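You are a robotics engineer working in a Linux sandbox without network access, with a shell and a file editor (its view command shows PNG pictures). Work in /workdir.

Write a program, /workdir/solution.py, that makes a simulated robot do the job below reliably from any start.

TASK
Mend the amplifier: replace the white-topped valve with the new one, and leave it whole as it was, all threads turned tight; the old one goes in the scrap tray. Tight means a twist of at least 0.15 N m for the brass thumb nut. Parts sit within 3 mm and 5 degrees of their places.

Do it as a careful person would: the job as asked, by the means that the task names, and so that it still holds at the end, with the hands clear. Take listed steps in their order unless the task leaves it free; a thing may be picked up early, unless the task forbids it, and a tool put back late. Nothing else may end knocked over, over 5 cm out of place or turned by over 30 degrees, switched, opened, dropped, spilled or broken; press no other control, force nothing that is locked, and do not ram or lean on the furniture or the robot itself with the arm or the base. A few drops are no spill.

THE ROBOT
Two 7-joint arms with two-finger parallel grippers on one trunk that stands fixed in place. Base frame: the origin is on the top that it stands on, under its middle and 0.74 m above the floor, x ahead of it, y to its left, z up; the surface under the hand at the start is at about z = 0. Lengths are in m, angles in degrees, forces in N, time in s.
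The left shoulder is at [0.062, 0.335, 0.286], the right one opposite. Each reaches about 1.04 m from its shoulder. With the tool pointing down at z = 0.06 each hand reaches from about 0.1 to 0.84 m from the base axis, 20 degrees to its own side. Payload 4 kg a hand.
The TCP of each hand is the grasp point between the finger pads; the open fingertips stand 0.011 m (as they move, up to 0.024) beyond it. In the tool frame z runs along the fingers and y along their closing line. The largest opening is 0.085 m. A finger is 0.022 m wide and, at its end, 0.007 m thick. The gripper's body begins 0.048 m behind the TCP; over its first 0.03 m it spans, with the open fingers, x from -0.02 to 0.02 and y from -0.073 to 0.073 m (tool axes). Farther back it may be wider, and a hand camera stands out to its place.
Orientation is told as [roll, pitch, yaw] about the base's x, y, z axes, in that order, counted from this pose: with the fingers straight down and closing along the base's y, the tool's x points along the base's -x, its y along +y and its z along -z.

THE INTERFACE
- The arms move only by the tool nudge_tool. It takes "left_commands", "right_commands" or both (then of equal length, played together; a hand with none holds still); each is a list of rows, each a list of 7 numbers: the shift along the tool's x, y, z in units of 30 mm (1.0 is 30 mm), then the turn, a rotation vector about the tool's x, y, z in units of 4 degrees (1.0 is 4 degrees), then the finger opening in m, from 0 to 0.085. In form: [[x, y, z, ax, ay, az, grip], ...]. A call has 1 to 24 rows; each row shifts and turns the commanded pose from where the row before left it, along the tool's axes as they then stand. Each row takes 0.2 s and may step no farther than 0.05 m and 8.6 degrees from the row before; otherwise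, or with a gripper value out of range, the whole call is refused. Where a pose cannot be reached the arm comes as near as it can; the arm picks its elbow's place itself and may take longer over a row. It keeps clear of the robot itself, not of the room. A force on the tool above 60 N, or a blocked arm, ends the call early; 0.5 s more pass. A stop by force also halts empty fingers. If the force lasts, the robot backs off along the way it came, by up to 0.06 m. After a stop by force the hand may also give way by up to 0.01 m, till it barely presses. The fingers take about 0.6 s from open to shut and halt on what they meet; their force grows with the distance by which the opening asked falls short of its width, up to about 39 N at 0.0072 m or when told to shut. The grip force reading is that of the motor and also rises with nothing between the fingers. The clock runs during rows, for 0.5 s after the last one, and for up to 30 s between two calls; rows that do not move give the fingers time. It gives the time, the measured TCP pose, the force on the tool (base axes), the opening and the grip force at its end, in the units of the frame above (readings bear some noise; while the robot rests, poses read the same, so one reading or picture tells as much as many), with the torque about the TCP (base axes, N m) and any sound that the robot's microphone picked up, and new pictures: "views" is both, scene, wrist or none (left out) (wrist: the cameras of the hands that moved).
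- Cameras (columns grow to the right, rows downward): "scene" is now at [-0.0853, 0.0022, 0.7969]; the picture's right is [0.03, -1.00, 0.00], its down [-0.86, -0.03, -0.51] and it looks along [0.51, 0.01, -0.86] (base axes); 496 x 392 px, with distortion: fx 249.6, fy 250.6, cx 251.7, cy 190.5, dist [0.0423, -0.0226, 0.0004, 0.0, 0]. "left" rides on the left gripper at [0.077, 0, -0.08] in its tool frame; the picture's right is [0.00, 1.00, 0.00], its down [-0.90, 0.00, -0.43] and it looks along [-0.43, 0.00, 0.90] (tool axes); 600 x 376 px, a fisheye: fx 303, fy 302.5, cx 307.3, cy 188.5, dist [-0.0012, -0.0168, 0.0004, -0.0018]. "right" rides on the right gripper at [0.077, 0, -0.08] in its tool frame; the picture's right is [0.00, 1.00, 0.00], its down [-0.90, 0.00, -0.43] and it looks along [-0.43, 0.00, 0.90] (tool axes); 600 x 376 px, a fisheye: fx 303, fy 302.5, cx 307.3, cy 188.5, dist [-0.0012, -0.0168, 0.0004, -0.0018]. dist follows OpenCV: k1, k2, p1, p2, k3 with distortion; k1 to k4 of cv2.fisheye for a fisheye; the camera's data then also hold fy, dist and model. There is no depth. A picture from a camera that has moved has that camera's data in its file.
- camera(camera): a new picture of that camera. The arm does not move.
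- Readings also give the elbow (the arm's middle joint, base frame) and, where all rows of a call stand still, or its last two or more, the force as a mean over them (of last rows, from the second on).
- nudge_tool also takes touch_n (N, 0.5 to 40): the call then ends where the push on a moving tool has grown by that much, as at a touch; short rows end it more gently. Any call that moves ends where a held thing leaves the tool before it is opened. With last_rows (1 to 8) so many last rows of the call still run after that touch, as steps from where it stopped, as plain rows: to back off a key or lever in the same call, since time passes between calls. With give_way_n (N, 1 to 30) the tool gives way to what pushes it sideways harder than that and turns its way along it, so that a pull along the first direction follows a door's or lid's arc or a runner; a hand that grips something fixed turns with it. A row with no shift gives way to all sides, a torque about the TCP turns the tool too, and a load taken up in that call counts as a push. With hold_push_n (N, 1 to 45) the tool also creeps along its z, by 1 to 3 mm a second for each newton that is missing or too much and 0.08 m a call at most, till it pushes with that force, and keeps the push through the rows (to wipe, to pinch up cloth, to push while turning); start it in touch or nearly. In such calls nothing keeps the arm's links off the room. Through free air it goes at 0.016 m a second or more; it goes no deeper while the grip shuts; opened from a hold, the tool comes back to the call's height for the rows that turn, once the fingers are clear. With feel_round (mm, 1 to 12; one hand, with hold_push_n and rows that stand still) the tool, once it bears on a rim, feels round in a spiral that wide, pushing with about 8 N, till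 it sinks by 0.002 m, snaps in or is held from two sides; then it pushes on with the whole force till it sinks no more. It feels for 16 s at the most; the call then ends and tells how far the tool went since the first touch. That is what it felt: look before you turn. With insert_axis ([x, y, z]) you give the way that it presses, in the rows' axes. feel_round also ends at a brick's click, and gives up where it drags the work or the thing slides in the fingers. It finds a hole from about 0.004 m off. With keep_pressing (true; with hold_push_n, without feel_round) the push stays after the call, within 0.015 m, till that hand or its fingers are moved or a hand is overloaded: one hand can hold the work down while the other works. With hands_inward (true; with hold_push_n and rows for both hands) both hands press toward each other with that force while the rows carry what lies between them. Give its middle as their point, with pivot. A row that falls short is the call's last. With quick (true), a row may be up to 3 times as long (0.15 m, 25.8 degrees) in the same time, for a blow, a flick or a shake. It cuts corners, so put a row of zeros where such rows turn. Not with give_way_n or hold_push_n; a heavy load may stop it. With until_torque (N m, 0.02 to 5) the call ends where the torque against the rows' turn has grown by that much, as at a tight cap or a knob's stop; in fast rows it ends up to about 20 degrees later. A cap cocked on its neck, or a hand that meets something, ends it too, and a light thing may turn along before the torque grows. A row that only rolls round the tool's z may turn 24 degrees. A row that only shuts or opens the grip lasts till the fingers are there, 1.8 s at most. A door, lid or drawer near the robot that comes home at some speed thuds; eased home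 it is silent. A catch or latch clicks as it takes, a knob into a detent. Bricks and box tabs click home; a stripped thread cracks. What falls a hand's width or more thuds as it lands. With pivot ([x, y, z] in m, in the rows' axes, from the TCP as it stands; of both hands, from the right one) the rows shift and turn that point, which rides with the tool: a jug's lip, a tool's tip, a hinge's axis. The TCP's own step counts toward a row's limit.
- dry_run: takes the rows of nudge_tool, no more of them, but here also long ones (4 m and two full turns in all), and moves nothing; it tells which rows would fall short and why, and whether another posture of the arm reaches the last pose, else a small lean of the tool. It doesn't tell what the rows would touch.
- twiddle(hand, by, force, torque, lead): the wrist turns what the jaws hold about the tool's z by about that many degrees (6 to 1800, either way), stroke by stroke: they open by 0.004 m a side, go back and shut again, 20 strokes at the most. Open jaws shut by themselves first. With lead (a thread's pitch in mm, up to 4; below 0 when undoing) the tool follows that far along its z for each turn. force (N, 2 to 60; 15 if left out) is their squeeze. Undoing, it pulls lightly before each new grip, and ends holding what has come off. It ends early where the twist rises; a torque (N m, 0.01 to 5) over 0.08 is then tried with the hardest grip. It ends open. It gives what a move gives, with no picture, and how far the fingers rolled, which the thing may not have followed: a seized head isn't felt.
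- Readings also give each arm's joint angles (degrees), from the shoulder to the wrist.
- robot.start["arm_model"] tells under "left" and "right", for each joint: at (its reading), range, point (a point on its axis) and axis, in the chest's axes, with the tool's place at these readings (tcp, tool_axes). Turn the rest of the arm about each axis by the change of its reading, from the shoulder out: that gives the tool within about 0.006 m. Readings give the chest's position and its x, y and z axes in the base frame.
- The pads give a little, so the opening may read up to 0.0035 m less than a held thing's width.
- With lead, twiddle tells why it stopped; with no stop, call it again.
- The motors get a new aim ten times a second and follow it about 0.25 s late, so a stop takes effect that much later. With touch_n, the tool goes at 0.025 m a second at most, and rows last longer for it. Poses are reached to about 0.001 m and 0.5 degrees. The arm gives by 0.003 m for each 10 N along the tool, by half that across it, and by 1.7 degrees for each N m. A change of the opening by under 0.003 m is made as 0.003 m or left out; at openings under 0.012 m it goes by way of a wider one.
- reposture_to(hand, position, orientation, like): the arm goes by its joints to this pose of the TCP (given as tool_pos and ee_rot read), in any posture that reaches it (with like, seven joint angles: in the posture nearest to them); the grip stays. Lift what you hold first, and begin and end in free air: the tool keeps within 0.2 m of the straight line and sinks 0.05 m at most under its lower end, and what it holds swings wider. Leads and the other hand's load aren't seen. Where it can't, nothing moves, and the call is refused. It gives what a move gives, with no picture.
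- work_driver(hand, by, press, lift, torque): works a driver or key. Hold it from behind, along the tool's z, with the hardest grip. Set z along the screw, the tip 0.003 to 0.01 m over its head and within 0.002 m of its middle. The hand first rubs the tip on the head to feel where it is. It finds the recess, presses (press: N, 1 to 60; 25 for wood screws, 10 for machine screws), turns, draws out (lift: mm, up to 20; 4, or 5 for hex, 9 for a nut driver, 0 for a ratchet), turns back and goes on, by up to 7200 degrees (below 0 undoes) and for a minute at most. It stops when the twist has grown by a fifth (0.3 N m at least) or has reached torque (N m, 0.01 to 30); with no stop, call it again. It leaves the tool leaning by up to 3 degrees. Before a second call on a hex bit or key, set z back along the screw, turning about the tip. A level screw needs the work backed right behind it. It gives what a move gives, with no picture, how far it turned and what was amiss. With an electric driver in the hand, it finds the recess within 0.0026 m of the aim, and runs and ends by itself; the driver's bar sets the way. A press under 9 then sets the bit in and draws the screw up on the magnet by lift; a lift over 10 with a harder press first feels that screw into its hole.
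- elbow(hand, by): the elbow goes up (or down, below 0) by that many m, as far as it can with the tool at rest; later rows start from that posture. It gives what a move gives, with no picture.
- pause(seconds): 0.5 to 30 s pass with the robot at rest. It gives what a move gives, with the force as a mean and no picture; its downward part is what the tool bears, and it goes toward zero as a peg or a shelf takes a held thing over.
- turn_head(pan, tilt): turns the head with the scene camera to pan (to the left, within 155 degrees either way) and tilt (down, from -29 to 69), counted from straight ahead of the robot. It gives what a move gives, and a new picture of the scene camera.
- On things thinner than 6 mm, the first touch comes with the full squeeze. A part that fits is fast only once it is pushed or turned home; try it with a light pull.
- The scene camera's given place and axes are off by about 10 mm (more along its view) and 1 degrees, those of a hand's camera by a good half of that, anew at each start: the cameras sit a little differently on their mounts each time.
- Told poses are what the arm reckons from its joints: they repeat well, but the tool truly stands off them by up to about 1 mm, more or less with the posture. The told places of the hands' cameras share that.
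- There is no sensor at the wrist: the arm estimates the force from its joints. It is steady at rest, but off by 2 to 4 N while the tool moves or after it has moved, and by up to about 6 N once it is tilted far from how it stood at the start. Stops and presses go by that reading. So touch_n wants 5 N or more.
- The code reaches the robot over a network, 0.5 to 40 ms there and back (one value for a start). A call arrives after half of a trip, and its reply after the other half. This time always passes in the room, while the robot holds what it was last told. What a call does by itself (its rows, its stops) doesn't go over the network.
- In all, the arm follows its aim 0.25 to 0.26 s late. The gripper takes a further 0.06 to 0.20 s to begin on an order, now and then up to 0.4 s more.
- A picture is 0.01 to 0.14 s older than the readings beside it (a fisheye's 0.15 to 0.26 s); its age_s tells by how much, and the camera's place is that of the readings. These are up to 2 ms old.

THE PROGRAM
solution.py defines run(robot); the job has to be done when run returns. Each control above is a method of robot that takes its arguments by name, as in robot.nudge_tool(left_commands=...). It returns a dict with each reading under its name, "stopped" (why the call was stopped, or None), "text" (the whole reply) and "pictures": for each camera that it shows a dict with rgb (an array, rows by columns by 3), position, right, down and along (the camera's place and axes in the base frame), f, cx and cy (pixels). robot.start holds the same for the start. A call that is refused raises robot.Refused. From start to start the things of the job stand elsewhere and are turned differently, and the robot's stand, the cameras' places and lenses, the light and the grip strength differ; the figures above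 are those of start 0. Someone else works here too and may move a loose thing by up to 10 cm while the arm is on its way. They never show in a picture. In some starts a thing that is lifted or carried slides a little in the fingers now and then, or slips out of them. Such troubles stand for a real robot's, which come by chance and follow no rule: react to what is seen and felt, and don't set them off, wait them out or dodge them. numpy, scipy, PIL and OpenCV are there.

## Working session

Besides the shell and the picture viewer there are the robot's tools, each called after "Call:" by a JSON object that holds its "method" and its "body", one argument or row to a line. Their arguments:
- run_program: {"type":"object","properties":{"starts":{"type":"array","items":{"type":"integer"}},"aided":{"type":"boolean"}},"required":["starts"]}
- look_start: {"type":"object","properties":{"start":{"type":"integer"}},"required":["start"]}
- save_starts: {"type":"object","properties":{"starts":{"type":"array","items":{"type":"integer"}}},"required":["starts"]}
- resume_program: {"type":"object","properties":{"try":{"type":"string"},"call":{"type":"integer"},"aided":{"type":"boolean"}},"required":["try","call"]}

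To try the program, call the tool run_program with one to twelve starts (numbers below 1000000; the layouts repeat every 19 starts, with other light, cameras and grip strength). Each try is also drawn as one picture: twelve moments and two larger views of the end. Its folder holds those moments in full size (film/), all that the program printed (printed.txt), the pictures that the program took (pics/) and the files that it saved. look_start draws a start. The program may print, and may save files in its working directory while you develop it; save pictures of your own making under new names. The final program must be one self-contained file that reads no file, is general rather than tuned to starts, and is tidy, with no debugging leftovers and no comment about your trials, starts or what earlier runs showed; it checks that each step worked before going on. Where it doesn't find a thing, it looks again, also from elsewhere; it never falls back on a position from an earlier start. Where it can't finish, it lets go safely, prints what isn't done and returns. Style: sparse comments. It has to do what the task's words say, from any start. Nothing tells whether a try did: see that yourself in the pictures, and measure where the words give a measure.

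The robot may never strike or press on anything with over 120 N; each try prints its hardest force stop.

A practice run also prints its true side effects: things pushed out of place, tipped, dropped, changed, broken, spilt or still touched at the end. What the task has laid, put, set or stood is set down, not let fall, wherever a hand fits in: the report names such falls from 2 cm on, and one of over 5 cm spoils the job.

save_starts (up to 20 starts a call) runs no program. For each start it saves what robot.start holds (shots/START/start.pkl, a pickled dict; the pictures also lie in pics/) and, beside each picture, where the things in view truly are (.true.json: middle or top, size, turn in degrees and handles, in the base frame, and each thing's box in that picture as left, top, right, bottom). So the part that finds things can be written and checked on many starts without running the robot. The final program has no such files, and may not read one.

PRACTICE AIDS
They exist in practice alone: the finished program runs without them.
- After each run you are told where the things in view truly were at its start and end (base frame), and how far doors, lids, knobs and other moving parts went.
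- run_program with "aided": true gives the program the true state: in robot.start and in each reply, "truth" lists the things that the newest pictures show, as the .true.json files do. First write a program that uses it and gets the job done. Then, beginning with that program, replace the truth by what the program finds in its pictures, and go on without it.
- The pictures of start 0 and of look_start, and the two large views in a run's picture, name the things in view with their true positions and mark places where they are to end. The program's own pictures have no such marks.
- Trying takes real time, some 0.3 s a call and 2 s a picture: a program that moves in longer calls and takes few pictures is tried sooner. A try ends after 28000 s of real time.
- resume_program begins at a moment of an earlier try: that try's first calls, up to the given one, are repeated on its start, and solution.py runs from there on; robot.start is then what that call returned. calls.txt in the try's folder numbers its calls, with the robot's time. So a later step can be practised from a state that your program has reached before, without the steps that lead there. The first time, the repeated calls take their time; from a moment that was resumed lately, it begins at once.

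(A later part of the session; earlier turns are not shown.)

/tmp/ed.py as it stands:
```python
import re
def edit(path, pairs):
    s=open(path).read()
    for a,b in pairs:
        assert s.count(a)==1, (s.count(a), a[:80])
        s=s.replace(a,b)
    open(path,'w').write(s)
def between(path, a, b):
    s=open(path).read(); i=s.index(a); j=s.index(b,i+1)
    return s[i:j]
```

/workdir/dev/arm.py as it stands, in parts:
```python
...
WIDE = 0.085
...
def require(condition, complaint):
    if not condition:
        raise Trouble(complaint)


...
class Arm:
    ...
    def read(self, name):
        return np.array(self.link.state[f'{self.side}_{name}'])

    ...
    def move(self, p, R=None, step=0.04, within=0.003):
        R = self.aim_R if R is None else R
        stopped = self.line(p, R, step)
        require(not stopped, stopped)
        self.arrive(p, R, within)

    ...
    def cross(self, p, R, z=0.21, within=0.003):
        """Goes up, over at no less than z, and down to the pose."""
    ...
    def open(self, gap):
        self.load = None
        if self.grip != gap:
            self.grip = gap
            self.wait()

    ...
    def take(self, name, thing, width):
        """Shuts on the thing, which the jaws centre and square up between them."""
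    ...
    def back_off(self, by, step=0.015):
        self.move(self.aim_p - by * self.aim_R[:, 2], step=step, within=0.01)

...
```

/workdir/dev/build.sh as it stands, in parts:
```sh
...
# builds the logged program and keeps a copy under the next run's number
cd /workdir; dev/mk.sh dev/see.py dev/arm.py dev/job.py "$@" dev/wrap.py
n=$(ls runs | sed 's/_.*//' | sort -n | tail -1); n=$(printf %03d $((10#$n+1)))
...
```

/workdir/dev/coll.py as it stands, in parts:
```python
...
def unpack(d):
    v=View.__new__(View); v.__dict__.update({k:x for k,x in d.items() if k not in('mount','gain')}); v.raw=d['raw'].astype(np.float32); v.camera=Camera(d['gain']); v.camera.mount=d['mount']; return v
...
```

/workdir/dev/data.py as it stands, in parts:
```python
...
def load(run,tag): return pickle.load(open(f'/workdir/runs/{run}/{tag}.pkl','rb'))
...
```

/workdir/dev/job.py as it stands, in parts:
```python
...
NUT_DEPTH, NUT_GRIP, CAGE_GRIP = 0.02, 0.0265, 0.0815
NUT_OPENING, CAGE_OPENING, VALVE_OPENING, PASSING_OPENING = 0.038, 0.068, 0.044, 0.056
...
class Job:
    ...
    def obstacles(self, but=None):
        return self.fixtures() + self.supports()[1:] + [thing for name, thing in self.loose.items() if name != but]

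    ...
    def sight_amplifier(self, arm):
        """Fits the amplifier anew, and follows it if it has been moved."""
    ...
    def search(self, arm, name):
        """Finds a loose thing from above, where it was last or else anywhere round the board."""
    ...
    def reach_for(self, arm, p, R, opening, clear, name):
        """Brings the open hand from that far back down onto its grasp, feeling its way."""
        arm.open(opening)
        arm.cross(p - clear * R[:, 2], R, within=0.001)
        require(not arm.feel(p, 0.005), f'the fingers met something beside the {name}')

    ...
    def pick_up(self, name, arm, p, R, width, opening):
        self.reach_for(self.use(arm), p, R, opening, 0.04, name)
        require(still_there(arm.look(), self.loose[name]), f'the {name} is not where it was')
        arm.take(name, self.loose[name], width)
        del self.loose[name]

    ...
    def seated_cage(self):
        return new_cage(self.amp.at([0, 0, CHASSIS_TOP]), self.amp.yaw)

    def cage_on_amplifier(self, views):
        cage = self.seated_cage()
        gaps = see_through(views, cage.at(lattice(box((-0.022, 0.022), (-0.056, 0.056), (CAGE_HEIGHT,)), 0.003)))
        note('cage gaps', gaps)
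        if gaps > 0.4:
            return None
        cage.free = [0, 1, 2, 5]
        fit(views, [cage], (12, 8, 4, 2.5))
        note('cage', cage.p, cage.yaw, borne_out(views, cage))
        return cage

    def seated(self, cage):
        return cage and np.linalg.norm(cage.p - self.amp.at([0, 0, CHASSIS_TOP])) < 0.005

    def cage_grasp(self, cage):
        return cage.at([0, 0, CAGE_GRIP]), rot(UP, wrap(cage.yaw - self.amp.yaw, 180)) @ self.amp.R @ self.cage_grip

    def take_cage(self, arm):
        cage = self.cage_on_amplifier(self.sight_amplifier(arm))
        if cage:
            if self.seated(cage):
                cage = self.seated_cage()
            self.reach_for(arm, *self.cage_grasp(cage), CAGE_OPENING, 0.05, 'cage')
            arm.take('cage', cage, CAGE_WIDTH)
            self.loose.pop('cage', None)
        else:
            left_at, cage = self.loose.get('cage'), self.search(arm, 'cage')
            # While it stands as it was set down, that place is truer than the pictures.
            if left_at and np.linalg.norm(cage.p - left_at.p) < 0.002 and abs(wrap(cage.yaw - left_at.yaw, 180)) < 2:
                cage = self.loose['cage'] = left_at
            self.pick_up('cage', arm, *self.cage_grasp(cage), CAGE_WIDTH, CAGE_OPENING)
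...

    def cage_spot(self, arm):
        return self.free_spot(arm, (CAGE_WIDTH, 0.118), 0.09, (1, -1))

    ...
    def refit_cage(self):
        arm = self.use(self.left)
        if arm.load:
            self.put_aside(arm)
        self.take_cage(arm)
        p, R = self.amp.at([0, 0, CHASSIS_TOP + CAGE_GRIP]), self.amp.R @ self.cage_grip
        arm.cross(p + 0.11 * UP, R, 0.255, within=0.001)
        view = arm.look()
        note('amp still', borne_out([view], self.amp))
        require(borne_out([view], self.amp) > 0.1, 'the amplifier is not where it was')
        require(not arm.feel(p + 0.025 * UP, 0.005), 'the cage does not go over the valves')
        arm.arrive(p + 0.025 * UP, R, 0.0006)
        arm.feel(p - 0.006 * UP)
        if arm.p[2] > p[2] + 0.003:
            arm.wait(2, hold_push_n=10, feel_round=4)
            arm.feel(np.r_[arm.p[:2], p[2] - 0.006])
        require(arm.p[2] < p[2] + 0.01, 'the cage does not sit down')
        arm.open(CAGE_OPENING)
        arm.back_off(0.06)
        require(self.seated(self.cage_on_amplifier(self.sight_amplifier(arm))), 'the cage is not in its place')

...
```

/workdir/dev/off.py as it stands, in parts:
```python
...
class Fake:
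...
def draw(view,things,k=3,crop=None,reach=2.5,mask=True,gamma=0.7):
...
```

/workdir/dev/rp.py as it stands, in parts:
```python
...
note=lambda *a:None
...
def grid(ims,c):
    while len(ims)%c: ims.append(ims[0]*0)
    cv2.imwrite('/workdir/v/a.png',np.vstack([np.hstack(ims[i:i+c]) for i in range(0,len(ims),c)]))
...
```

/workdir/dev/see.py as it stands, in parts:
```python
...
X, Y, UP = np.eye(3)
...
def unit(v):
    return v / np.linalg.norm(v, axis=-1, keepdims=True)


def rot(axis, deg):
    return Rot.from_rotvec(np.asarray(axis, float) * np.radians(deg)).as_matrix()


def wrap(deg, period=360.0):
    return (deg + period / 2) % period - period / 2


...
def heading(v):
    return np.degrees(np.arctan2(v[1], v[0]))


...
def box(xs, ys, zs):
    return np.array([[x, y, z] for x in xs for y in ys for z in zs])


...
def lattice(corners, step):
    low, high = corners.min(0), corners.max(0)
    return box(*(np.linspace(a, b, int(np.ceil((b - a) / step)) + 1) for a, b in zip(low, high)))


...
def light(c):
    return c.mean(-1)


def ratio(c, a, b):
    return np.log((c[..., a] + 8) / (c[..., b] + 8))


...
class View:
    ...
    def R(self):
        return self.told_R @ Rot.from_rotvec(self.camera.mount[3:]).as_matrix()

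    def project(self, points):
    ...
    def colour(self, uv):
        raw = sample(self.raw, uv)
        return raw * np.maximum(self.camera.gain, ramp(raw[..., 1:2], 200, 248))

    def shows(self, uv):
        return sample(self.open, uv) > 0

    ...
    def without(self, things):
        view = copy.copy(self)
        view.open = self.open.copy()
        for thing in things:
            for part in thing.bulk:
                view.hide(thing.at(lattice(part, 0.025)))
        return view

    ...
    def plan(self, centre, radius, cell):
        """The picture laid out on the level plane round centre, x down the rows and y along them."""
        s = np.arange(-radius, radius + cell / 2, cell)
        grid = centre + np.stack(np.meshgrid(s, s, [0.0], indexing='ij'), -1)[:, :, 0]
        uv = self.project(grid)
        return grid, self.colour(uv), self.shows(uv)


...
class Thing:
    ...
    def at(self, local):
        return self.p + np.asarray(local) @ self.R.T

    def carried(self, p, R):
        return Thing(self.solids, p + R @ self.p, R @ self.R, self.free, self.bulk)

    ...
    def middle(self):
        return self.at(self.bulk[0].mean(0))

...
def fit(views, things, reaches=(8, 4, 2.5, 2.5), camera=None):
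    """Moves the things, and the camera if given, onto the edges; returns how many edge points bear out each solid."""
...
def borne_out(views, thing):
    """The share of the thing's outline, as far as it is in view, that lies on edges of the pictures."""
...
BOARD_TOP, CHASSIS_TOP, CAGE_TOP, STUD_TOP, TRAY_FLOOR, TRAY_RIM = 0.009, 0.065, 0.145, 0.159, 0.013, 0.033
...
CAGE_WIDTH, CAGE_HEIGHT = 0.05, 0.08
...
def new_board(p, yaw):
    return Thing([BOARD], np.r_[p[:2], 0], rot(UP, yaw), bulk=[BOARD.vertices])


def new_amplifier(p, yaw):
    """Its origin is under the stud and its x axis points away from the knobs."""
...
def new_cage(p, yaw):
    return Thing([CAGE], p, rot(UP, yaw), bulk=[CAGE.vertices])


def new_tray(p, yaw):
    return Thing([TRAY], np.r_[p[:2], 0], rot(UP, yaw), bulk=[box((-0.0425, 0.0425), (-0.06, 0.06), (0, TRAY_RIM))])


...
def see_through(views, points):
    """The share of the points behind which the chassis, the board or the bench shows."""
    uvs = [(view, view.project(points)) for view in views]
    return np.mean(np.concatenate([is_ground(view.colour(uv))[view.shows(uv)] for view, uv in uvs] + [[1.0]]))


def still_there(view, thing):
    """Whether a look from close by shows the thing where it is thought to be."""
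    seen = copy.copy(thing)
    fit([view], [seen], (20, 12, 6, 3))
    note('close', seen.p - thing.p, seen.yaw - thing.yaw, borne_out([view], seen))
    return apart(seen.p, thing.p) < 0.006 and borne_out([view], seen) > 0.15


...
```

```bash
cd /workdir; cat > dev/t32.py <<'E'
__name__='x'; exec(open('/workdir/dev/coll.py').read())
D=sum((pickle.load(open(f'/workdir/dev/data/{k}.pkl','rb')) for k in 'ab'),[])
for d in D:
    if d['kind']!='amp': continue
    views=[unpack(v) for v in d['views']]; amp=new_amplifier(*d['amp'])
    out=[]
    for v in views:
        stud=amp.at(np.linspace(0.149,0.157,9)[:,None]*UP)
        side=unit(np.cross(v.t-stud[0],UP))
        prof=[np.median(light(v.colour(v.project(stud+side*s)))) for s in np.arange(-0.008,0.0081,0.001)]
        out.append((max(prof[7:10]),max(prof[:3]+prof[-3:])))
    print(d['run'],d['n'],d['true']['centre'],d['true']['tilt'],np.round(out).ravel(),round(min(a/b for a,b in out),2),round(max(a/b for a,b in out),2))
E
python dev/t32.py
```

```text
052_start110 122 [0.271, 0.04, 0.105] 0 [151.  37. 117.  45.] 2.61 4.12
052_start110 295 [0.377, 0.239, 0.049] 0 [144.  96. 146.  46.] 1.5 3.21
052_start110 330 [0.27, 0.039, 0.105] 0 [157.  29. 124.  49.] 2.53 5.37
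052_start111 122 [0.271, 0.04, 0.105] 0 [194.  42. 119.  47.] 2.51 4.62
052_start111 311 [0.377, 0.24, 0.049] 0 [116.  97. 183.  47.] 1.19 3.91
052_start111 345 [0.272, 0.039, 0.105] 0 [155.  30. 152.  48.] 3.19 5.23
052_start112 147 [0.321, -0.01, 0.105] 0 [132.  37. 148.  52.] 2.83 3.53
052_start112 338 [0.428, 0.189, 0.049] 0 [144. 106. 133.  45.] 1.37 2.94
052_start112 370 [0.322, -0.011, 0.105] 0 [134.  23. 133.  49.] 2.73 5.8
052_start113 124 [0.221, -0.01, 0.105] 0 [257.  42. 212.  63.] 3.39 6.13
052_start113 144 [0.224, -0.01, 0.12] 9 [51. 53. 46. 47.] 0.97 0.99
052_start113 163 [0.221, -0.01, 0.12] 7 [45. 47. 43. 55.] 0.78 0.97
052_start113 356 [0.326, 0.191, 0.049] 0 [200. 106. 262.  56.] 1.88 4.71
052_start113 378 [0.262, 0.178, 0.049] 0 [256.  52. 234. 112.] 2.09 4.89
052_start113 403 [0.262, 0.178, 0.049] 0 [282.  51. 220. 107.] 2.06 5.5
052_start113 457 [0.221, -0.01, 0.105] 0 [268.  45. 212.  62.] 3.43 5.97
052_start114 123 [0.321, -0.01, 0.105] 0 [144.  32. 149.  48.] 3.12 4.44
052_start114 322 [0.429, 0.19, 0.049] 0 [162.  50. 156.  94.] 1.66 3.23
052_start114 355 [0.322, -0.009, 0.105] 0 [172.  37. 138.  48.] 2.87 4.69
052_start115 122 [0.321, 0.09, 0.105] 0 [210.  50. 180.  61.] 2.93 4.23
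052_start115 149 [0.429, 0.29, 0.049] 0 [155.  94. 211.  55.] 1.65 3.85
052_start115 349 [0.339, -0.102, 0.049] 0 [147.  83. 208.  56.] 1.78 3.69
052_start115 392 [0.322, 0.09, 0.105] 0 [243.  52. 165.  53.] 3.1 4.65
052_start116 121 [0.271, 0.04, 0.105] 0 [255.  46. 124.  51.] 2.41 5.6
052_start116 182 [0.271, 0.04, 0.105] 0 [241.  39. 157.  62.] 2.52 6.18
052_start116 246 [0.271, 0.04, 0.105] 0 [244.  40. 132.  55.] 2.4 6.14
052_start116 310 [0.271, 0.04, 0.105] 0 [225.  41. 149.  61.] 2.45 5.45
052_start116 374 [0.271, 0.04, 0.105] 0 [255.  40. 138.  53.] 2.62 6.4
052_start116 438 [0.271, 0.04, 0.105] 0 [255.  42. 183.  64.] 2.86 6.02
052_start117 151 [0.221, -0.01, 0.105] 0 [227.  37. 161.  51.] 3.17 6.1
052_start117 325 [0.328, 0.19, 0.049] 0 [178. 100. 220.  49.] 1.79 4.49
052_start117 358 [0.221, -0.01, 0.105] 0 [230.  41. 181.  59.] 3.05 5.61
052_start118 121 [0.321, -0.011, 0.105] 0 [252.  44. 162.  56.] 2.89 5.77
052_start118 314 [0.428, 0.19, 0.049] 0 [165.  87. 252.  46.] 1.91 5.53
052_start118 348 [0.322, -0.011, 0.105] 0 [254.  42. 173.  62.] 2.78 6.07
052_start119 125 [0.321, -0.01, 0.105] 0 [216.  37. 165.  49.] 3.34 5.85
052_start119 144 [0.32, -0.01, 0.12] 7 [34. 35. 39. 50.] 0.77 0.96
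052_start120 119 [0.221, -0.01, 0.105] 0 [144.  26. 113.  51.] 2.23 5.55
052_start120 138 [0.223, -0.011, 0.12] 12 [32. 34. 27. 32.] 0.83 0.94
052_start120 154 [0.228, -0.012, 0.117] 19 [34. 34. 29. 34.] 0.88 1.01
052_start120 170 [0.227, -0.012, 0.117] 19 [37. 37. 29. 33.] 0.88 1.0
052_start120 186 [0.228, -0.012, 0.117] 18 [34. 35. 27. 31.] 0.86 0.99
052_start120 203 [0.228, -0.012, 0.117] 19 [38. 38. 31. 34.] 0.92 1.01
052_start121 122 [0.271, 0.04, 0.105] 0 [164.  37. 119.  49.] 2.42 4.44
052_start121 328 [0.376, 0.241, 0.049] 0 [134. 100. 153.  44.] 1.34 3.45
052_start121 361 [0.271, 0.04, 0.105] 0 [162.  29. 135.  47.] 2.89 5.49
```

```bash
cd /workdir; cat > /tmp/p.py <<'E'
exec(open('/tmp/ed.py').read())
edit('dev/see.py',[('''def still_there(view, thing):''','''def stud_shows(view, amp):
    """Whether the bright end of the stud stands out over the cage."""
    end = amp.at(np.linspace(CAGE_TOP + 0.004, STUD_TOP - 0.002, 9)[:, None] * UP)
    across = unit(np.cross(view.t - end[0], UP))
    levels = [np.median(light(view.colour(view.project(end + s * across)))) for s in (-0.007, 0.007, -0.001, 0, 0.001)]
    note('stud', max(levels[2:]) / max(levels[:2]))
    return max(levels[2:]) > 1.5 * max(levels[:2])


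def fit_caught_cage(views, amp):
    """The cage as it hangs on the tip of the stud, leaning to the front or the back."""
    options = []
    for tilt in (0, -8, 8, -16, 16):
        cage = new_cage(amp.p, amp.yaw)
        cage.R, cage.free = cage.R @ rot(Y, tilt), list(range(6))
        cage.p += amp.at([0.0003 * tilt, 0, STUD_TOP - 0.038]) - cage.middle
        fit(views, [cage], (12, 8, 4, 2.5))
        options.append(cage)
    return max(options, key=lambda cage: borne_out(views, cage) - 30 * abs(cage.middle[2] + 0.038 - STUD_TOP))


def still_there(view, thing):''')])
edit('dev/job.py',[(between('dev/job.py','    def cage_on_amplifier','    def cage_spot'),'''    def cage_on_amplifier(self, views):
        """Tells if it is there at all, and if it is down over the stud."""
        gaps = see_through(views, self.seated_cage().at(lattice(box((-0.022, 0.022), (-0.056, 0.056), (CAGE_HEIGHT,)), 0.003)))
        note('cage gaps', gaps)
        return gaps < 0.4, gaps < 0.4 and all(stud_shows(view, self.amp) for view in views)

    def cage_grasp(self, cage):
        flip = 180 * (abs(wrap(cage.yaw - self.amp.yaw)) > 90)
        return cage.at([0, 0, CAGE_GRIP]), cage.R @ rot(UP, flip) @ self.cage_grip

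    def take_cage(self, arm):
        views = self.sight_amplifier(arm)
        there, seated = self.cage_on_amplifier(views)
        if there:
            cage = self.seated_cage() if seated else fit_caught_cage(views, self.amp)
            note('cage', cage.middle, cage.R[:, 2], cage.yaw, borne_out(views, cage))
            self.reach_for(arm, *self.cage_grasp(cage), CAGE_OPENING if seated else WIDE, 0.05, 'cage')
            arm.take('cage', cage, CAGE_WIDTH)
            self.loose.pop('cage', None)
            arm.move(*self.cage_grasp(self.seated_cage().carried(0.02 * UP, np.eye(3))), step=0.005)
        else:
            left_at, cage = self.loose.get('cage'), self.search(arm, 'cage')
            # While it stands as it was set down, that place is truer than the pictures.
            if left_at and np.linalg.norm(cage.p - left_at.p) < 0.002 and abs(wrap(cage.yaw - left_at.yaw, 180)) < 2:
                cage = self.loose['cage'] = left_at
            self.pick_up('cage', arm, *self.cage_grasp(cage), CAGE_WIDTH, CAGE_OPENING)
            arm.back_off(0.02, 0.005)
        arm.back_off(0.09, 0.012)

'''),
("""        require(self.seated(self.cage_on_amplifier(self.sight_amplifier(arm))), 'the cage is not in its place')""",
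"""        require(all(self.cage_on_amplifier(self.sight_amplifier(arm))), 'the cage is not in its place')""")])
E
python /tmp/p.py
cat > dev/t33.py <<'E'
__name__='x'; exec(open('/workdir/dev/coll.py').read())
D=sum((pickle.load(open(f'/workdir/dev/data/{k}.pkl','rb')) for k in 'ab'),[])
for d in D:
    if d['kind']!='amp' or not 0.11<d['true']['centre'][2]: continue
    views=[unpack(v) for v in d['views']]; amp=new_amplifier(*d['amp'])
    c=fit_caught_cage(views,amp)
    print(d['run'],d['n'],d['true']['centre'],d['true']['yaw'],d['true']['tilt'],c.middle*1000,np.degrees(np.arcsin(c.R[:2,2])),round(c.yaw,1),[stud_shows(v,amp) for v in views])
ims=[]
for d in D:
    if d['kind']=='cage':
        f=d['found']; print(d['run'],d['n'],d['true']['centre'],d['true']['yaw'],d['near'], f and (f[0],round(heading(f[1][:,0]),1)))
        if d['run'].endswith('113') and len(ims)<12:
            j=Job(Fake(d['run'],1)); j.amp=new_amplifier(*d['amp']); j.board=new_board(*d['board']); j.loose={'tray':new_tray(d['loose']['tray'][0],heading(d['loose']['tray'][1][:,0])),'cage':None}
            c=new_cage(f[0],heading(f[1][:,0])) if f else None
            for v in d['views']:
                ims.append(draw(unpack(v).without(j.obstacles('cage')),[c] if c else [],k=1,gamma=1))
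grid(ims,3)
E
python dev/t33.py
```

```text
052_start113 144 [0.224, -0.01, 0.12] -83.0 9 [223.2732  -9.9819 121.6202] [ 8.0372 -3.1061] 7.9 [np.False_, np.False_]
052_start113 163 [0.221, -0.01, 0.12] -90.0 7 [220.7643  -9.7434 121.7321] [6.8471 0.8095] -0.2 [np.False_, np.False_]
052_start119 144 [0.32, -0.01, 0.12] -90.0 7 [320.2192  -9.2449 122.3098] [ 6.4392 -0.9429] 0.1 [np.False_, np.False_]
052_start120 138 [0.223, -0.011, 0.12] -91.0 12 [223.098  -11.0604 121.4407] [11.6068  1.2128] -1.3 [np.False_, np.False_]
052_start120 154 [0.228, -0.012, 0.117] -90.0 19 [228.05   -12.1238 118.4884] [18.5592 -0.3116] 0.5 [np.False_, np.False_]
052_start120 170 [0.227, -0.012, 0.117] -90.0 19 [227.3201 -12.2857 119.0412] [18.7653  0.0846] 0.1 [np.False_, np.False_]
052_start120 186 [0.228, -0.012, 0.117] -89.0 18 [227.6806 -12.0693 118.5119] [18.6922 -0.0779] 0.5 [np.False_, np.False_]
052_start120 203 [0.228, -0.012, 0.117] -90.0 19 [227.8773 -12.0783 118.6673] [18.9448 -0.1558] 0.5 [np.False_, np.False_]
052_start110 301 [0.377, 0.239, 0.049] -90.0 [0.3767 0.2395 0.049 ] (array([0.3765, 0.2395, 0.009 ]), np.float64(0.0))
052_start111 317 [0.377, 0.24, 0.049] -90.0 [0.3764 0.2392 0.049 ] (array([0.3764, 0.2392, 0.009 ]), np.float64(0.0))
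052_start112 344 [0.428, 0.189, 0.049] -90.0 [0.428  0.1887 0.049 ] (array([0.4285, 0.1893, 0.009 ]), np.float64(-0.2))
052_start113 362 [0.326, 0.191, 0.049] -90.0 [0.3271 0.1902 0.049 ] (array([0.3257, 0.1906, 0.009 ]), np.float64(-0.0))
052_start113 384 [0.262, 0.178, 0.049] -91.0 [0.3271 0.1902 0.049 ] (array([0.2598, 0.1776, 0.009 ]), np.float64(-1.2))
052_start113 390 [0.262, 0.178, 0.049] -91.0 [0.2598 0.1776 0.049 ] (array([0.2478, 0.1794, 0.009 ]), np.float64(-1.0))
052_start113 409 [0.262, 0.178, 0.049] -91.0 [0.2478 0.1794 0.049 ] None
052_start113 415 [0.262, 0.178, 0.049] -91.0 [0.1848 0.1897 0.    ] (array([0.2586, 0.1631, 0.009 ]), np.float64(-1.6))
052_start113 421 [0.262, 0.178, 0.049] -91.0 [0.2586 0.1631 0.049 ] None
052_start113 427 [0.262, 0.178, 0.049] -91.0 [0.3148 0.1898 0.    ] (array([0.261 , 0.1775, 0.009 ]), np.float64(-0.9))
052_start114 328 [0.429, 0.19, 0.049] -90.0 [0.4288 0.1905 0.049 ] (array([0.4289, 0.1907, 0.009 ]), np.float64(0.0))
052_start115 155 [0.429, 0.29, 0.049] -90.0 [0.4278 0.289  0.1155] (array([0.4295, 0.2909, 0.009 ]), np.float64(-0.1))
052_start115 355 [0.339, -0.102, 0.049] -90.0 [ 0.3387 -0.1004  0.049 ] None
052_start115 361 [0.339, -0.102, 0.049] -90.0 [ 0.2852 -0.1097  0.    ] (array([ 0.3391, -0.1021,  0.009 ]), np.float64(-0.1))
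052_start116 127 [0.271, 0.04, 0.105] -90.0 [ 0.2346 -0.159   0.    ] None
052_start116 133 [0.271, 0.04, 0.105] -90.0 [0.2347 0.241  0.    ] None
052_start116 139 [0.271, 0.04, 0.105] -90.0 [0.1547 0.041  0.    ] None
052_start116 145 [0.271, 0.04, 0.105] -90.0 [ 0.3646 -0.1591  0.    ] None
052_start116 151 [0.271, 0.04, 0.105] -90.0 [0.3647 0.2409 0.    ] None
052_start116 157 [0.271, 0.04, 0.105] -90.0 [ 0.2745 -0.319   0.    ] None
052_start116 165 [0.271, 0.04, 0.105] -90.0 [0.2748 0.401  0.    ] None
052_start116 171 [0.271, 0.04, 0.105] -90.0 [0.2947 0.041  0.    ] None
052_start116 188 [0.271, 0.04, 0.105] -90.0 [ 0.2346 -0.159   0.    ] None
052_start116 194 [0.271, 0.04, 0.105] -90.0 [0.2347 0.241  0.    ] None
052_start116 200 [0.271, 0.04, 0.105] -90.0 [0.1547 0.041  0.    ] None
052_start116 208 [0.271, 0.04, 0.105] -90.0 [ 0.3646 -0.1591  0.    ] None
052_start116 216 [0.271, 0.04, 0.105] -90.0 [0.3647 0.2409 0.    ] None
052_start116 222 [0.271, 0.04, 0.105] -90.0 [ 0.2745 -0.319   0.    ] None
052_start116 230 [0.271, 0.04, 0.105] -90.0 [0.2748 0.401  0.    ] None
052_start116 236 [0.271, 0.04, 0.105] -90.0 [0.2947 0.041  0.    ] None
052_start116 252 [0.271, 0.04, 0.105] -90.0 [ 0.2346 -0.159   0.    ] None
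052_start116 258 [0.271, 0.04, 0.105] -90.0 [0.2347 0.241  0.    ] None
052_start116 264 [0.271, 0.04, 0.105] -90.0 [0.1547 0.041  0.    ] None
052_start116 272 [0.271, 0.04, 0.105] -90.0 [ 0.3646 -0.1591  0.    ] None
052_start116 280 [0.271, 0.04, 0.105] -90.0 [0.3647 0.2409 0.    ] None
052_start116 286 [0.271, 0.04, 0.105] -90.0 [ 0.2745 -0.319   0.    ] None
052_start116 294 [0.271, 0.04, 0.105] -90.0 [0.2748 0.401  0.    ] None
052_start116 300 [0.271, 0.04, 0.105] -90.0 [0.2947 0.041  0.    ] None
052_start116 316 [0.271, 0.04, 0.105] -90.0 [ 0.2346 -0.159   0.    ] None
052_start116 322 [0.271, 0.04, 0.105] -90.0 [0.2347 0.241  0.    ] None
052_start116 328 [0.271, 0.04, 0.105] -90.0 [0.1547 0.041  0.    ] None
052_start116 336 [0.271, 0.04, 0.105] -90.0 [ 0.3646 -0.1591  0.    ] None
052_start116 344 [0.271, 0.04, 0.105] -90.0 [0.3647 0.2409 0.    ] None
052_start116 350 [0.271, 0.04, 0.105] -90.0 [ 0.2745 -0.319   0.    ] None
052_start116 358 [0.271, 0.04, 0.105] -90.0 [0.2748 0.401  0.    ] None
052_start116 364 [0.271, 0.04, 0.105] -90.0 [0.2947 0.041  0.    ] None
052_start116 380 [0.271, 0.04, 0.105] -90.0 [ 0.2346 -0.159   0.    ] None
052_start116 386 [0.271, 0.04, 0.105] -90.0 [0.2347 0.241  0.    ] None
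052_start116 392 [0.271, 0.04, 0.105] -90.0 [0.1547 0.041  0.    ] None
052_start116 400 [0.271, 0.04, 0.105] -90.0 [ 0.3646 -0.1591  0.    ] None
052_start116 408 [0.271, 0.04, 0.105] -90.0 [0.3647 0.2409 0.    ] None
052_start116 414 [0.271, 0.04, 0.105] -90.0 [ 0.2745 -0.319   0.    ] None
052_start116 422 [0.271, 0.04, 0.105] -90.0 [0.2748 0.401  0.    ] None
052_start116 428 [0.271, 0.04, 0.105] -90.0 [0.2947 0.041  0.    ] None
052_start116 444 [0.271, 0.04, 0.105] -90.0 [ 0.2346 -0.159   0.    ] None
052_start116 450 [0.271, 0.04, 0.105] -90.0 [0.2347 0.241  0.    ] None
052_start116 456 [0.271, 0.04, 0.105] -90.0 [0.1547 0.041  0.    ] None
052_start116 464 [0.271, 0.04, 0.105] -90.0 [ 0.3646 -0.1591  0.    ] None
052_start116 472 [0.271, 0.04, 0.105] -90.0 [0.3647 0.2409 0.    ] None
052_start116 478 [0.271, 0.04, 0.105] -90.0 [ 0.2745 -0.319   0.    ] None
052_start116 486 [0.271, 0.04, 0.105] -90.0 [0.2748 0.401  0.    ] None
052_start116 492 [0.271, 0.04, 0.105] -90.0 [0.2947 0.041  0.    ] None
052_start117 331 [0.328, 0.19, 0.049] -90.0 [0.328 0.189 0.049] (array([0.3287, 0.1887, 0.009 ]), np.float64(-0.8))
052_start118 320 [0.428, 0.19, 0.049] -90.0 [0.4274 0.1906 0.049 ] (array([0.4278, 0.1898, 0.009 ]), np.float64(0.1))
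052_start121 334 [0.376, 0.241, 0.049] -90.0 [0.376  0.2417 0.049 ] (array([0.3762, 0.2423, 0.009 ]), np.float64(0.3))
```

View /workdir/v/a.png

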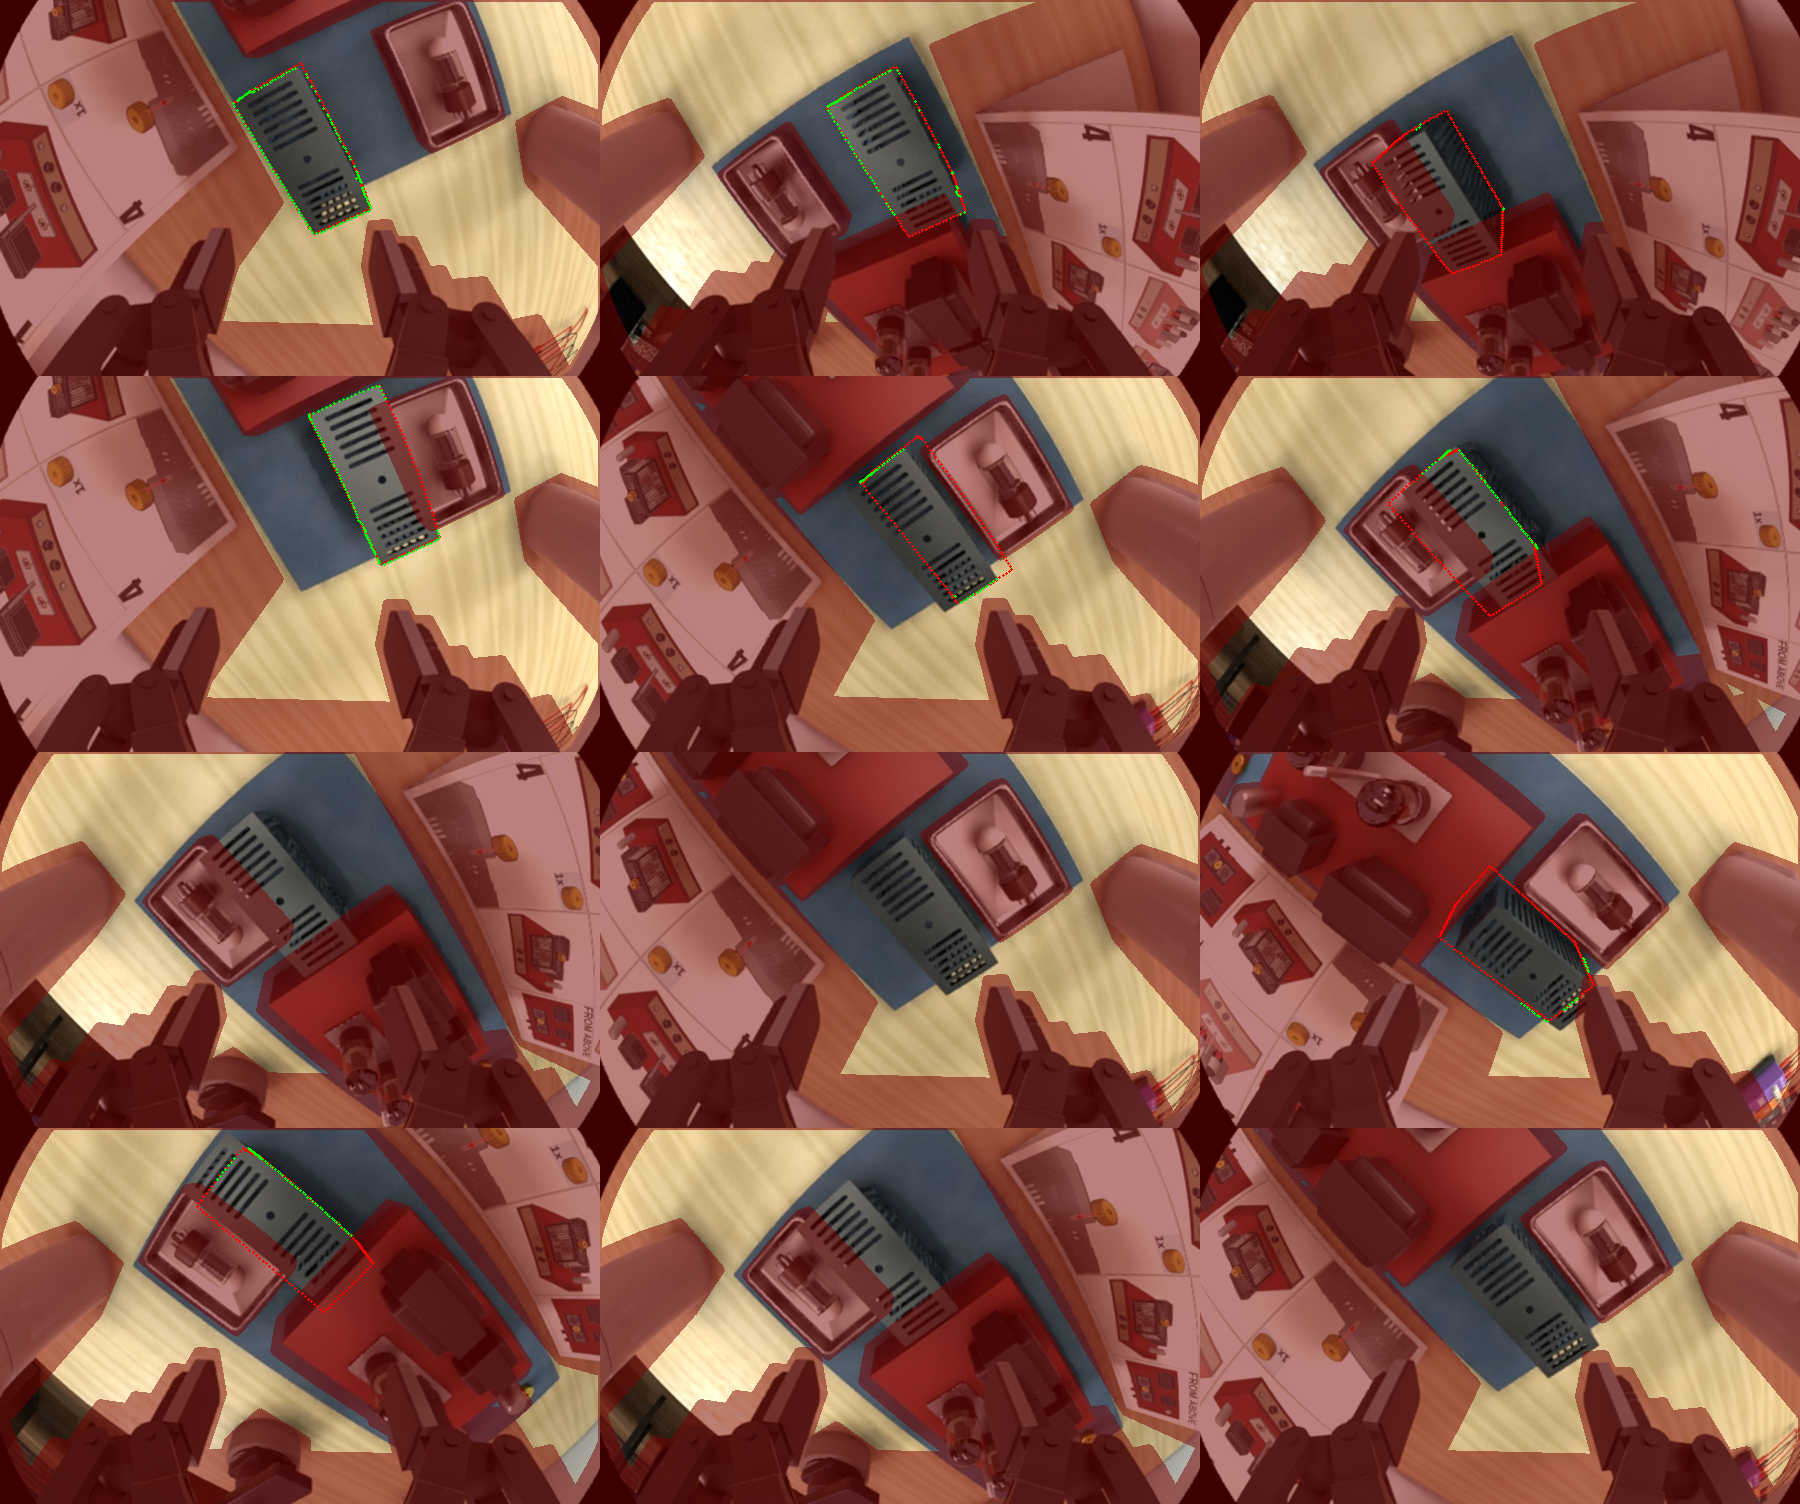

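```bash
cd /workdir; cat > dev/t34.py <<'E'
__name__='x'; exec(open('/workdir/dev/coll.py').read())
D=sum((pickle.load(open(f'/workdir/dev/data/{k}.pkl','rb')) for k in 'ab'),[])
ims=[]
for d in D:
    if d['kind']=='cage' and d['true']['centre'][2]<0.06:
        c=new_cage(np.r_[d['true']['centre'][:2],0.009],d['true']['yaw']+90)
        o=[]
        for v in map(unpack,d['views']):
            pts=c.at(box((-0.022,0.022),np.linspace(-0.055,0.055,20),(0.08,))); uv=v.project(pts); top=np.median(v.colour(uv)[v.shows(uv)],0)
            b=new_board(*d['board']); uv=v.project(b.at(box(np.linspace(-0.12,0.12,20),np.linspace(0.13,0.27,20),(0.009,)))); col=v.colour(uv)[v.shows(uv)]; col=col[(ratio(col,2,0)>0.15)]
            bo=np.median(col,0); o.append(f'top {top.round()} {ratio(top,2,0):.2f} {ratio(top,2,1):.2f} board {bo.round()} {ratio(bo,2,0):.2f} {ratio(bo,2,1):.2f}')
            if len(ims)<24 and d['n'] not in(390,409,415,421):
                g,col,sh=v.plan(c.at([0,0,0.08]),0.075,0.0005); ims.append(np.clip(col*1.3,0,255).astype(np.uint8)[...,::-1])
        print(d['run'][-3:],d['n'],' | '.join(o),v.camera.gain.round(2))
grid(ims,6)
E
python dev/t34.py
```

```text
110 301 top [70. 70. 67.] -0.04 -0.04 board [68. 77. 87.] 0.22 0.11 | top [70. 70. 67.] -0.03 -0.04 board [69. 77. 88.] 0.22 0.12 [1.01 1.02 0.96]
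111 317 top [72. 71. 68.] -0.04 -0.03 board [68. 76. 87.] 0.22 0.12 | top [79. 78. 75.] -0.05 -0.04 board [74. 83. 93.] 0.21 0.11 [0.99 1.02 1.  ]
112 344 top [69. 70. 67.] -0.03 -0.04 board [75. 85. 96.] 0.22 0.11 | top [83. 83. 79.] -0.05 -0.05 board [78. 87. 98.] 0.21 0.11 [0.96 1.01 1.01]
113 362 top [66. 66. 64.] -0.04 -0.03 board [66. 73. 83.] 0.20 0.12 | top [78. 77. 73.] -0.06 -0.05 board [60. 67. 77.] 0.22 0.12 [1.07 1.12 1.17]
113 384 top [78. 77. 74.] -0.04 -0.03 board [61. 69. 79.] 0.24 0.12 | top [110. 108. 102.] -0.06 -0.05 board [72. 82. 93.] 0.23 0.12 [1.07 1.12 1.17]
113 390 top [66. 66. 62.] -0.06 -0.05 board [62. 71. 82.] 0.25 0.13 | top [82. 82. 78.] -0.05 -0.04 board [60. 68. 79.] 0.24 0.12 [1.07 1.12 1.17]
113 409 top [88. 88. 83.] -0.05 -0.04 board [63. 72. 82.] 0.24 0.13 | top [64. 63. 60.] -0.06 -0.04 board [61. 69. 80.] 0.24 0.13 [1.07 1.12 1.17]
113 415 top [62. 61. 59.] -0.05 -0.04 board [70. 79. 91.] 0.24 0.13 | top [80. 79. 74.] -0.06 -0.05 board [61. 68. 79.] 0.23 0.12 [1.07 1.12 1.17]
113 421 top [91. 90. 86.] -0.06 -0.05 board [63. 72. 83.] 0.24 0.13 | top [64. 64. 61.] -0.05 -0.04 board [64. 73. 84.] 0.24 0.13 [1.07 1.12 1.17]
113 427 top [91. 89. 84.] -0.07 -0.05 board [61. 69. 80.] 0.24 0.13 | top [88. 87. 84.] -0.04 -0.04 board [66. 75. 86.] 0.24 0.13 [1.07 1.12 1.17]
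114 328 top [76. 75. 72.] -0.05 -0.04 board [71. 80. 91.] 0.22 0.12 | top [65. 64. 62.] -0.04 -0.04 board [67. 76. 86.] 0.22 0.11 [1.   1.01 0.98]
115 155 top [69. 68. 65.] -0.06 -0.05 board [64. 71. 81.] 0.21 0.11 | top [63. 63. 59.] -0.05 -0.05 board [63. 71. 80.] 0.21 0.11 [0.9  0.92 0.89]
115 355 top [53. 53. 50.] -0.06 -0.05 board [64. 71. 80.] 0.20 0.11 | top [63. 64. 60.] -0.04 -0.05 board [78. 86. 94.] 0.18 0.09 [0.9  0.92 0.89]
115 361 top [61. 62. 58.] -0.05 -0.05 board [ 83.  92. 103.] 0.19 0.10 | top [46. 46. 43.] -0.06 -0.06 board [63. 71. 80.] 0.21 0.11 [0.9  0.92 0.89]
117 331 top [68. 66. 62.] -0.08 -0.05 board [66. 74. 85.] 0.23 0.12 | top [76. 75. 72.] -0.04 -0.03 board [62. 69. 80.] 0.22 0.13 [0.98 1.08 1.1 ]
118 320 top [68. 69. 65.] -0.04 -0.05 board [68. 75. 84.] 0.20 0.11 | top [73. 72. 69.] -0.05 -0.04 board [64. 73. 82.] 0.22 0.11 [0.88 0.87 0.79]
121 334 top [68. 68. 64.] -0.06 -0.05 board [67. 75. 86.] 0.22 0.12 | top [70. 69. 67.] -0.04 -0.04 board [67. 75. 85.] 0.21 0.12 [0.96 0.99 0.95]
```

View /workdir/v/a.png

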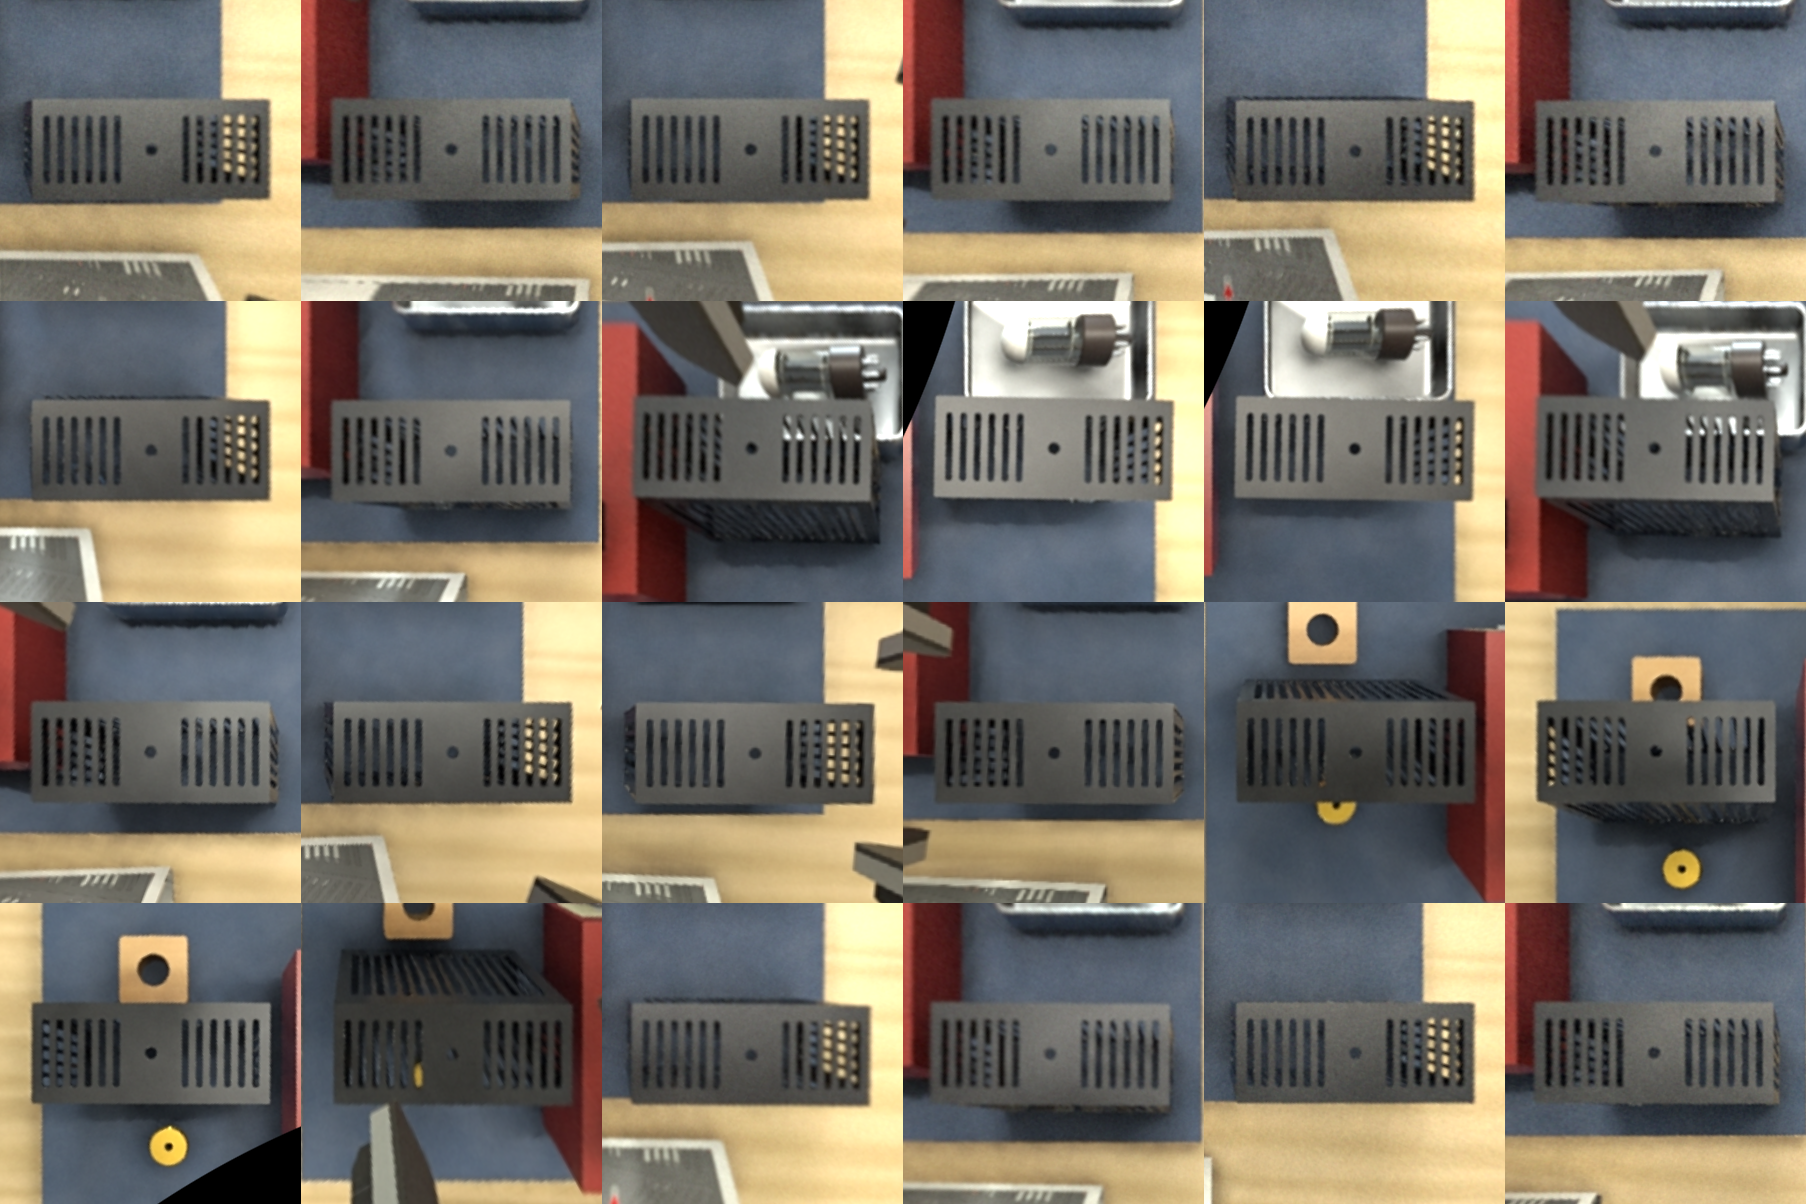

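```bash
cd /workdir; for f in runs/0{18,19,20,22,23,24,25,26,52}_*/log.txt; do awk -v f=$f '/left the tool/{split(f,a,"/"); print a[2], $1, $3, $4, $5, $6; c=3; next} c>0 && /^        T/{print "      " $0; c--} /^[0-9]+ /{c=0}' $f; done | cut -c1-170
```

```text
018_start3 104 lift_cage_off.move L8 [221.5,-9.2,220.9] [0.0,0.2,89.4]
              T black valve cage [221,-10,105] -90.0 0
018_start8 78 unscrew_nut.move L4 [271.3,41.0,205.6] [0.3,0.0,-102.6]
              T brass thumb nut [271,41,156] 134.0 0
019_start1 85 put_nut_aside.set_down.cross.travel L4 [395.7,-101.5,111.6] [0.0,0.0,127.4]
              T brass thumb nut [397,-104,16] -26.0 0
020_start11 348 sight_amplifier.cross.rise.move L7 [359.4,-235.3,198.2] [0.1,-0.2,117.2]
              T brass thumb nut [360,-239,16] -93.0 0
020_start8 185 present.cross.rise.move L7 [135.6,-200.9,161.1] [-0.1,-10.7,-39.2]
              T valve [81,-248,15] 104.0 93
020_start9 86 set_down.cross.rise.move L1 [220.0,-7.0,204.5] [0.1,-0.1,-113.0]
020_start9 202 present.cross.rise.move L7 [259.1,-350.3,221.2] [0.0,14.3,76.2]
              T valve [263,-384,15] 150.0 93
022_start9 133 remove_cage.take_cage.back_off.move L5 [221.2,-10.7,169.5] [0.0,0.1,90.1]
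              T black valve cage [222,-10,105] -90.0 0
022_start9 134 recover L4 [221.3,-10.6,218.4] [-0.1,0.2,90.1]
              T black valve cage [214,-6,105] -93.0 0
              T good [216,28,97] -92.0 0
              T white-topped valve [213,-40,97] -92.0 0
024_start7 213 present.cross.rise.move L7 [158.2,-180.9,176.0] [6.0,-15.7,-59.8]
              T valve [144,-108,15] 13.0 93
024_start9 378 look_round.cross.rise.move L9 [348.9,-167.9,122.7] [0.1,-0.1,89.5]
              T brass thumb nut [342,-168,16] -97.0 0
026_start102 405 look_round.cross.rise.move L9 [346.7,-150.9,134.7] [0.1,0.2,120.4]
              T brass thumb nut [341,-156,16] -9.0 0
026_start103 106 set_down.touch_down.cross.travel L18 [329.2,-105.8,209.8] [-0.4,0.0,153.2]
              T brass thumb nut [327,-100,22] 6.0 90
026_start108 311 refit_cage.take_cage.back_off.move L8 [376.9,91.0,201.3] [0.0,0.1,89.9]
              T black valve cage [377,91,49] -90.0 0
026_start108 376 sight_amplifier.look_round.cross.travel L12 [354.1,-280.8,244.7] [-0.5,7.7,113.5]
              T brass thumb nut [355,-287,16] -90.0 0
052_start112 105 set_down.touch_down.cross.travel L18 [397.2,-202.4,208.6] [0.1,-0.2,122.6]
              T brass thumb nut [398,-207,16] 29.0 0
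052_start112 423 look_round.cross.rise.move R9 [427.3,-240.3,164.2] [0.0,-0.2,120.1]
              T brass thumb nut [414,-251,16] 26.0 0
052_start113 132 remove_cage.take_cage.back_off.move L8 [220.7,-10.5,256.1] [-0.1,0.3,89.8]
              T black valve cage [224,-10,120] -82.0 9
052_start113 152 remove_cage.take_cage.back_off.move L8 [220.5,-10.0,236.9] [0.1,0.2,90.4]
              T black valve cage [222,-12,120] -90.0 7
052_start115 134 set_down.touch_down.cross.travel L3 [427.7,289.2,156.7] [-0.1,0.1,89.7]
              T black valve cage [429,290,49] -90.0 0
052_start117 108 set_down.touch_down.cross.travel L4 [296.1,-201.4,128.4] [-0.1,0.1,113.9]
              T brass thumb nut [297,-204,16] -6.0 0
052_start117 378 look_round.cross.rise.move L9 [246.6,-248.6,140.5] [0.1,0.0,105.1]
              T brass thumb nut [241,-255,16] -21.0 0
052_start119 133 remove_cage.take_cage.back_off.move L8 [320.8,-8.6,224.8] [-0.1,0.1,90.4]
              T black valve cage [320,-10,120] -90.0 7
052_start120 126 remove_cage.take_cage.back_off.move L8 [221.3,-10.4,235.1] [-0.2,0.2,90.2]
              T black valve cage [223,-11,120] -91.0 12
```

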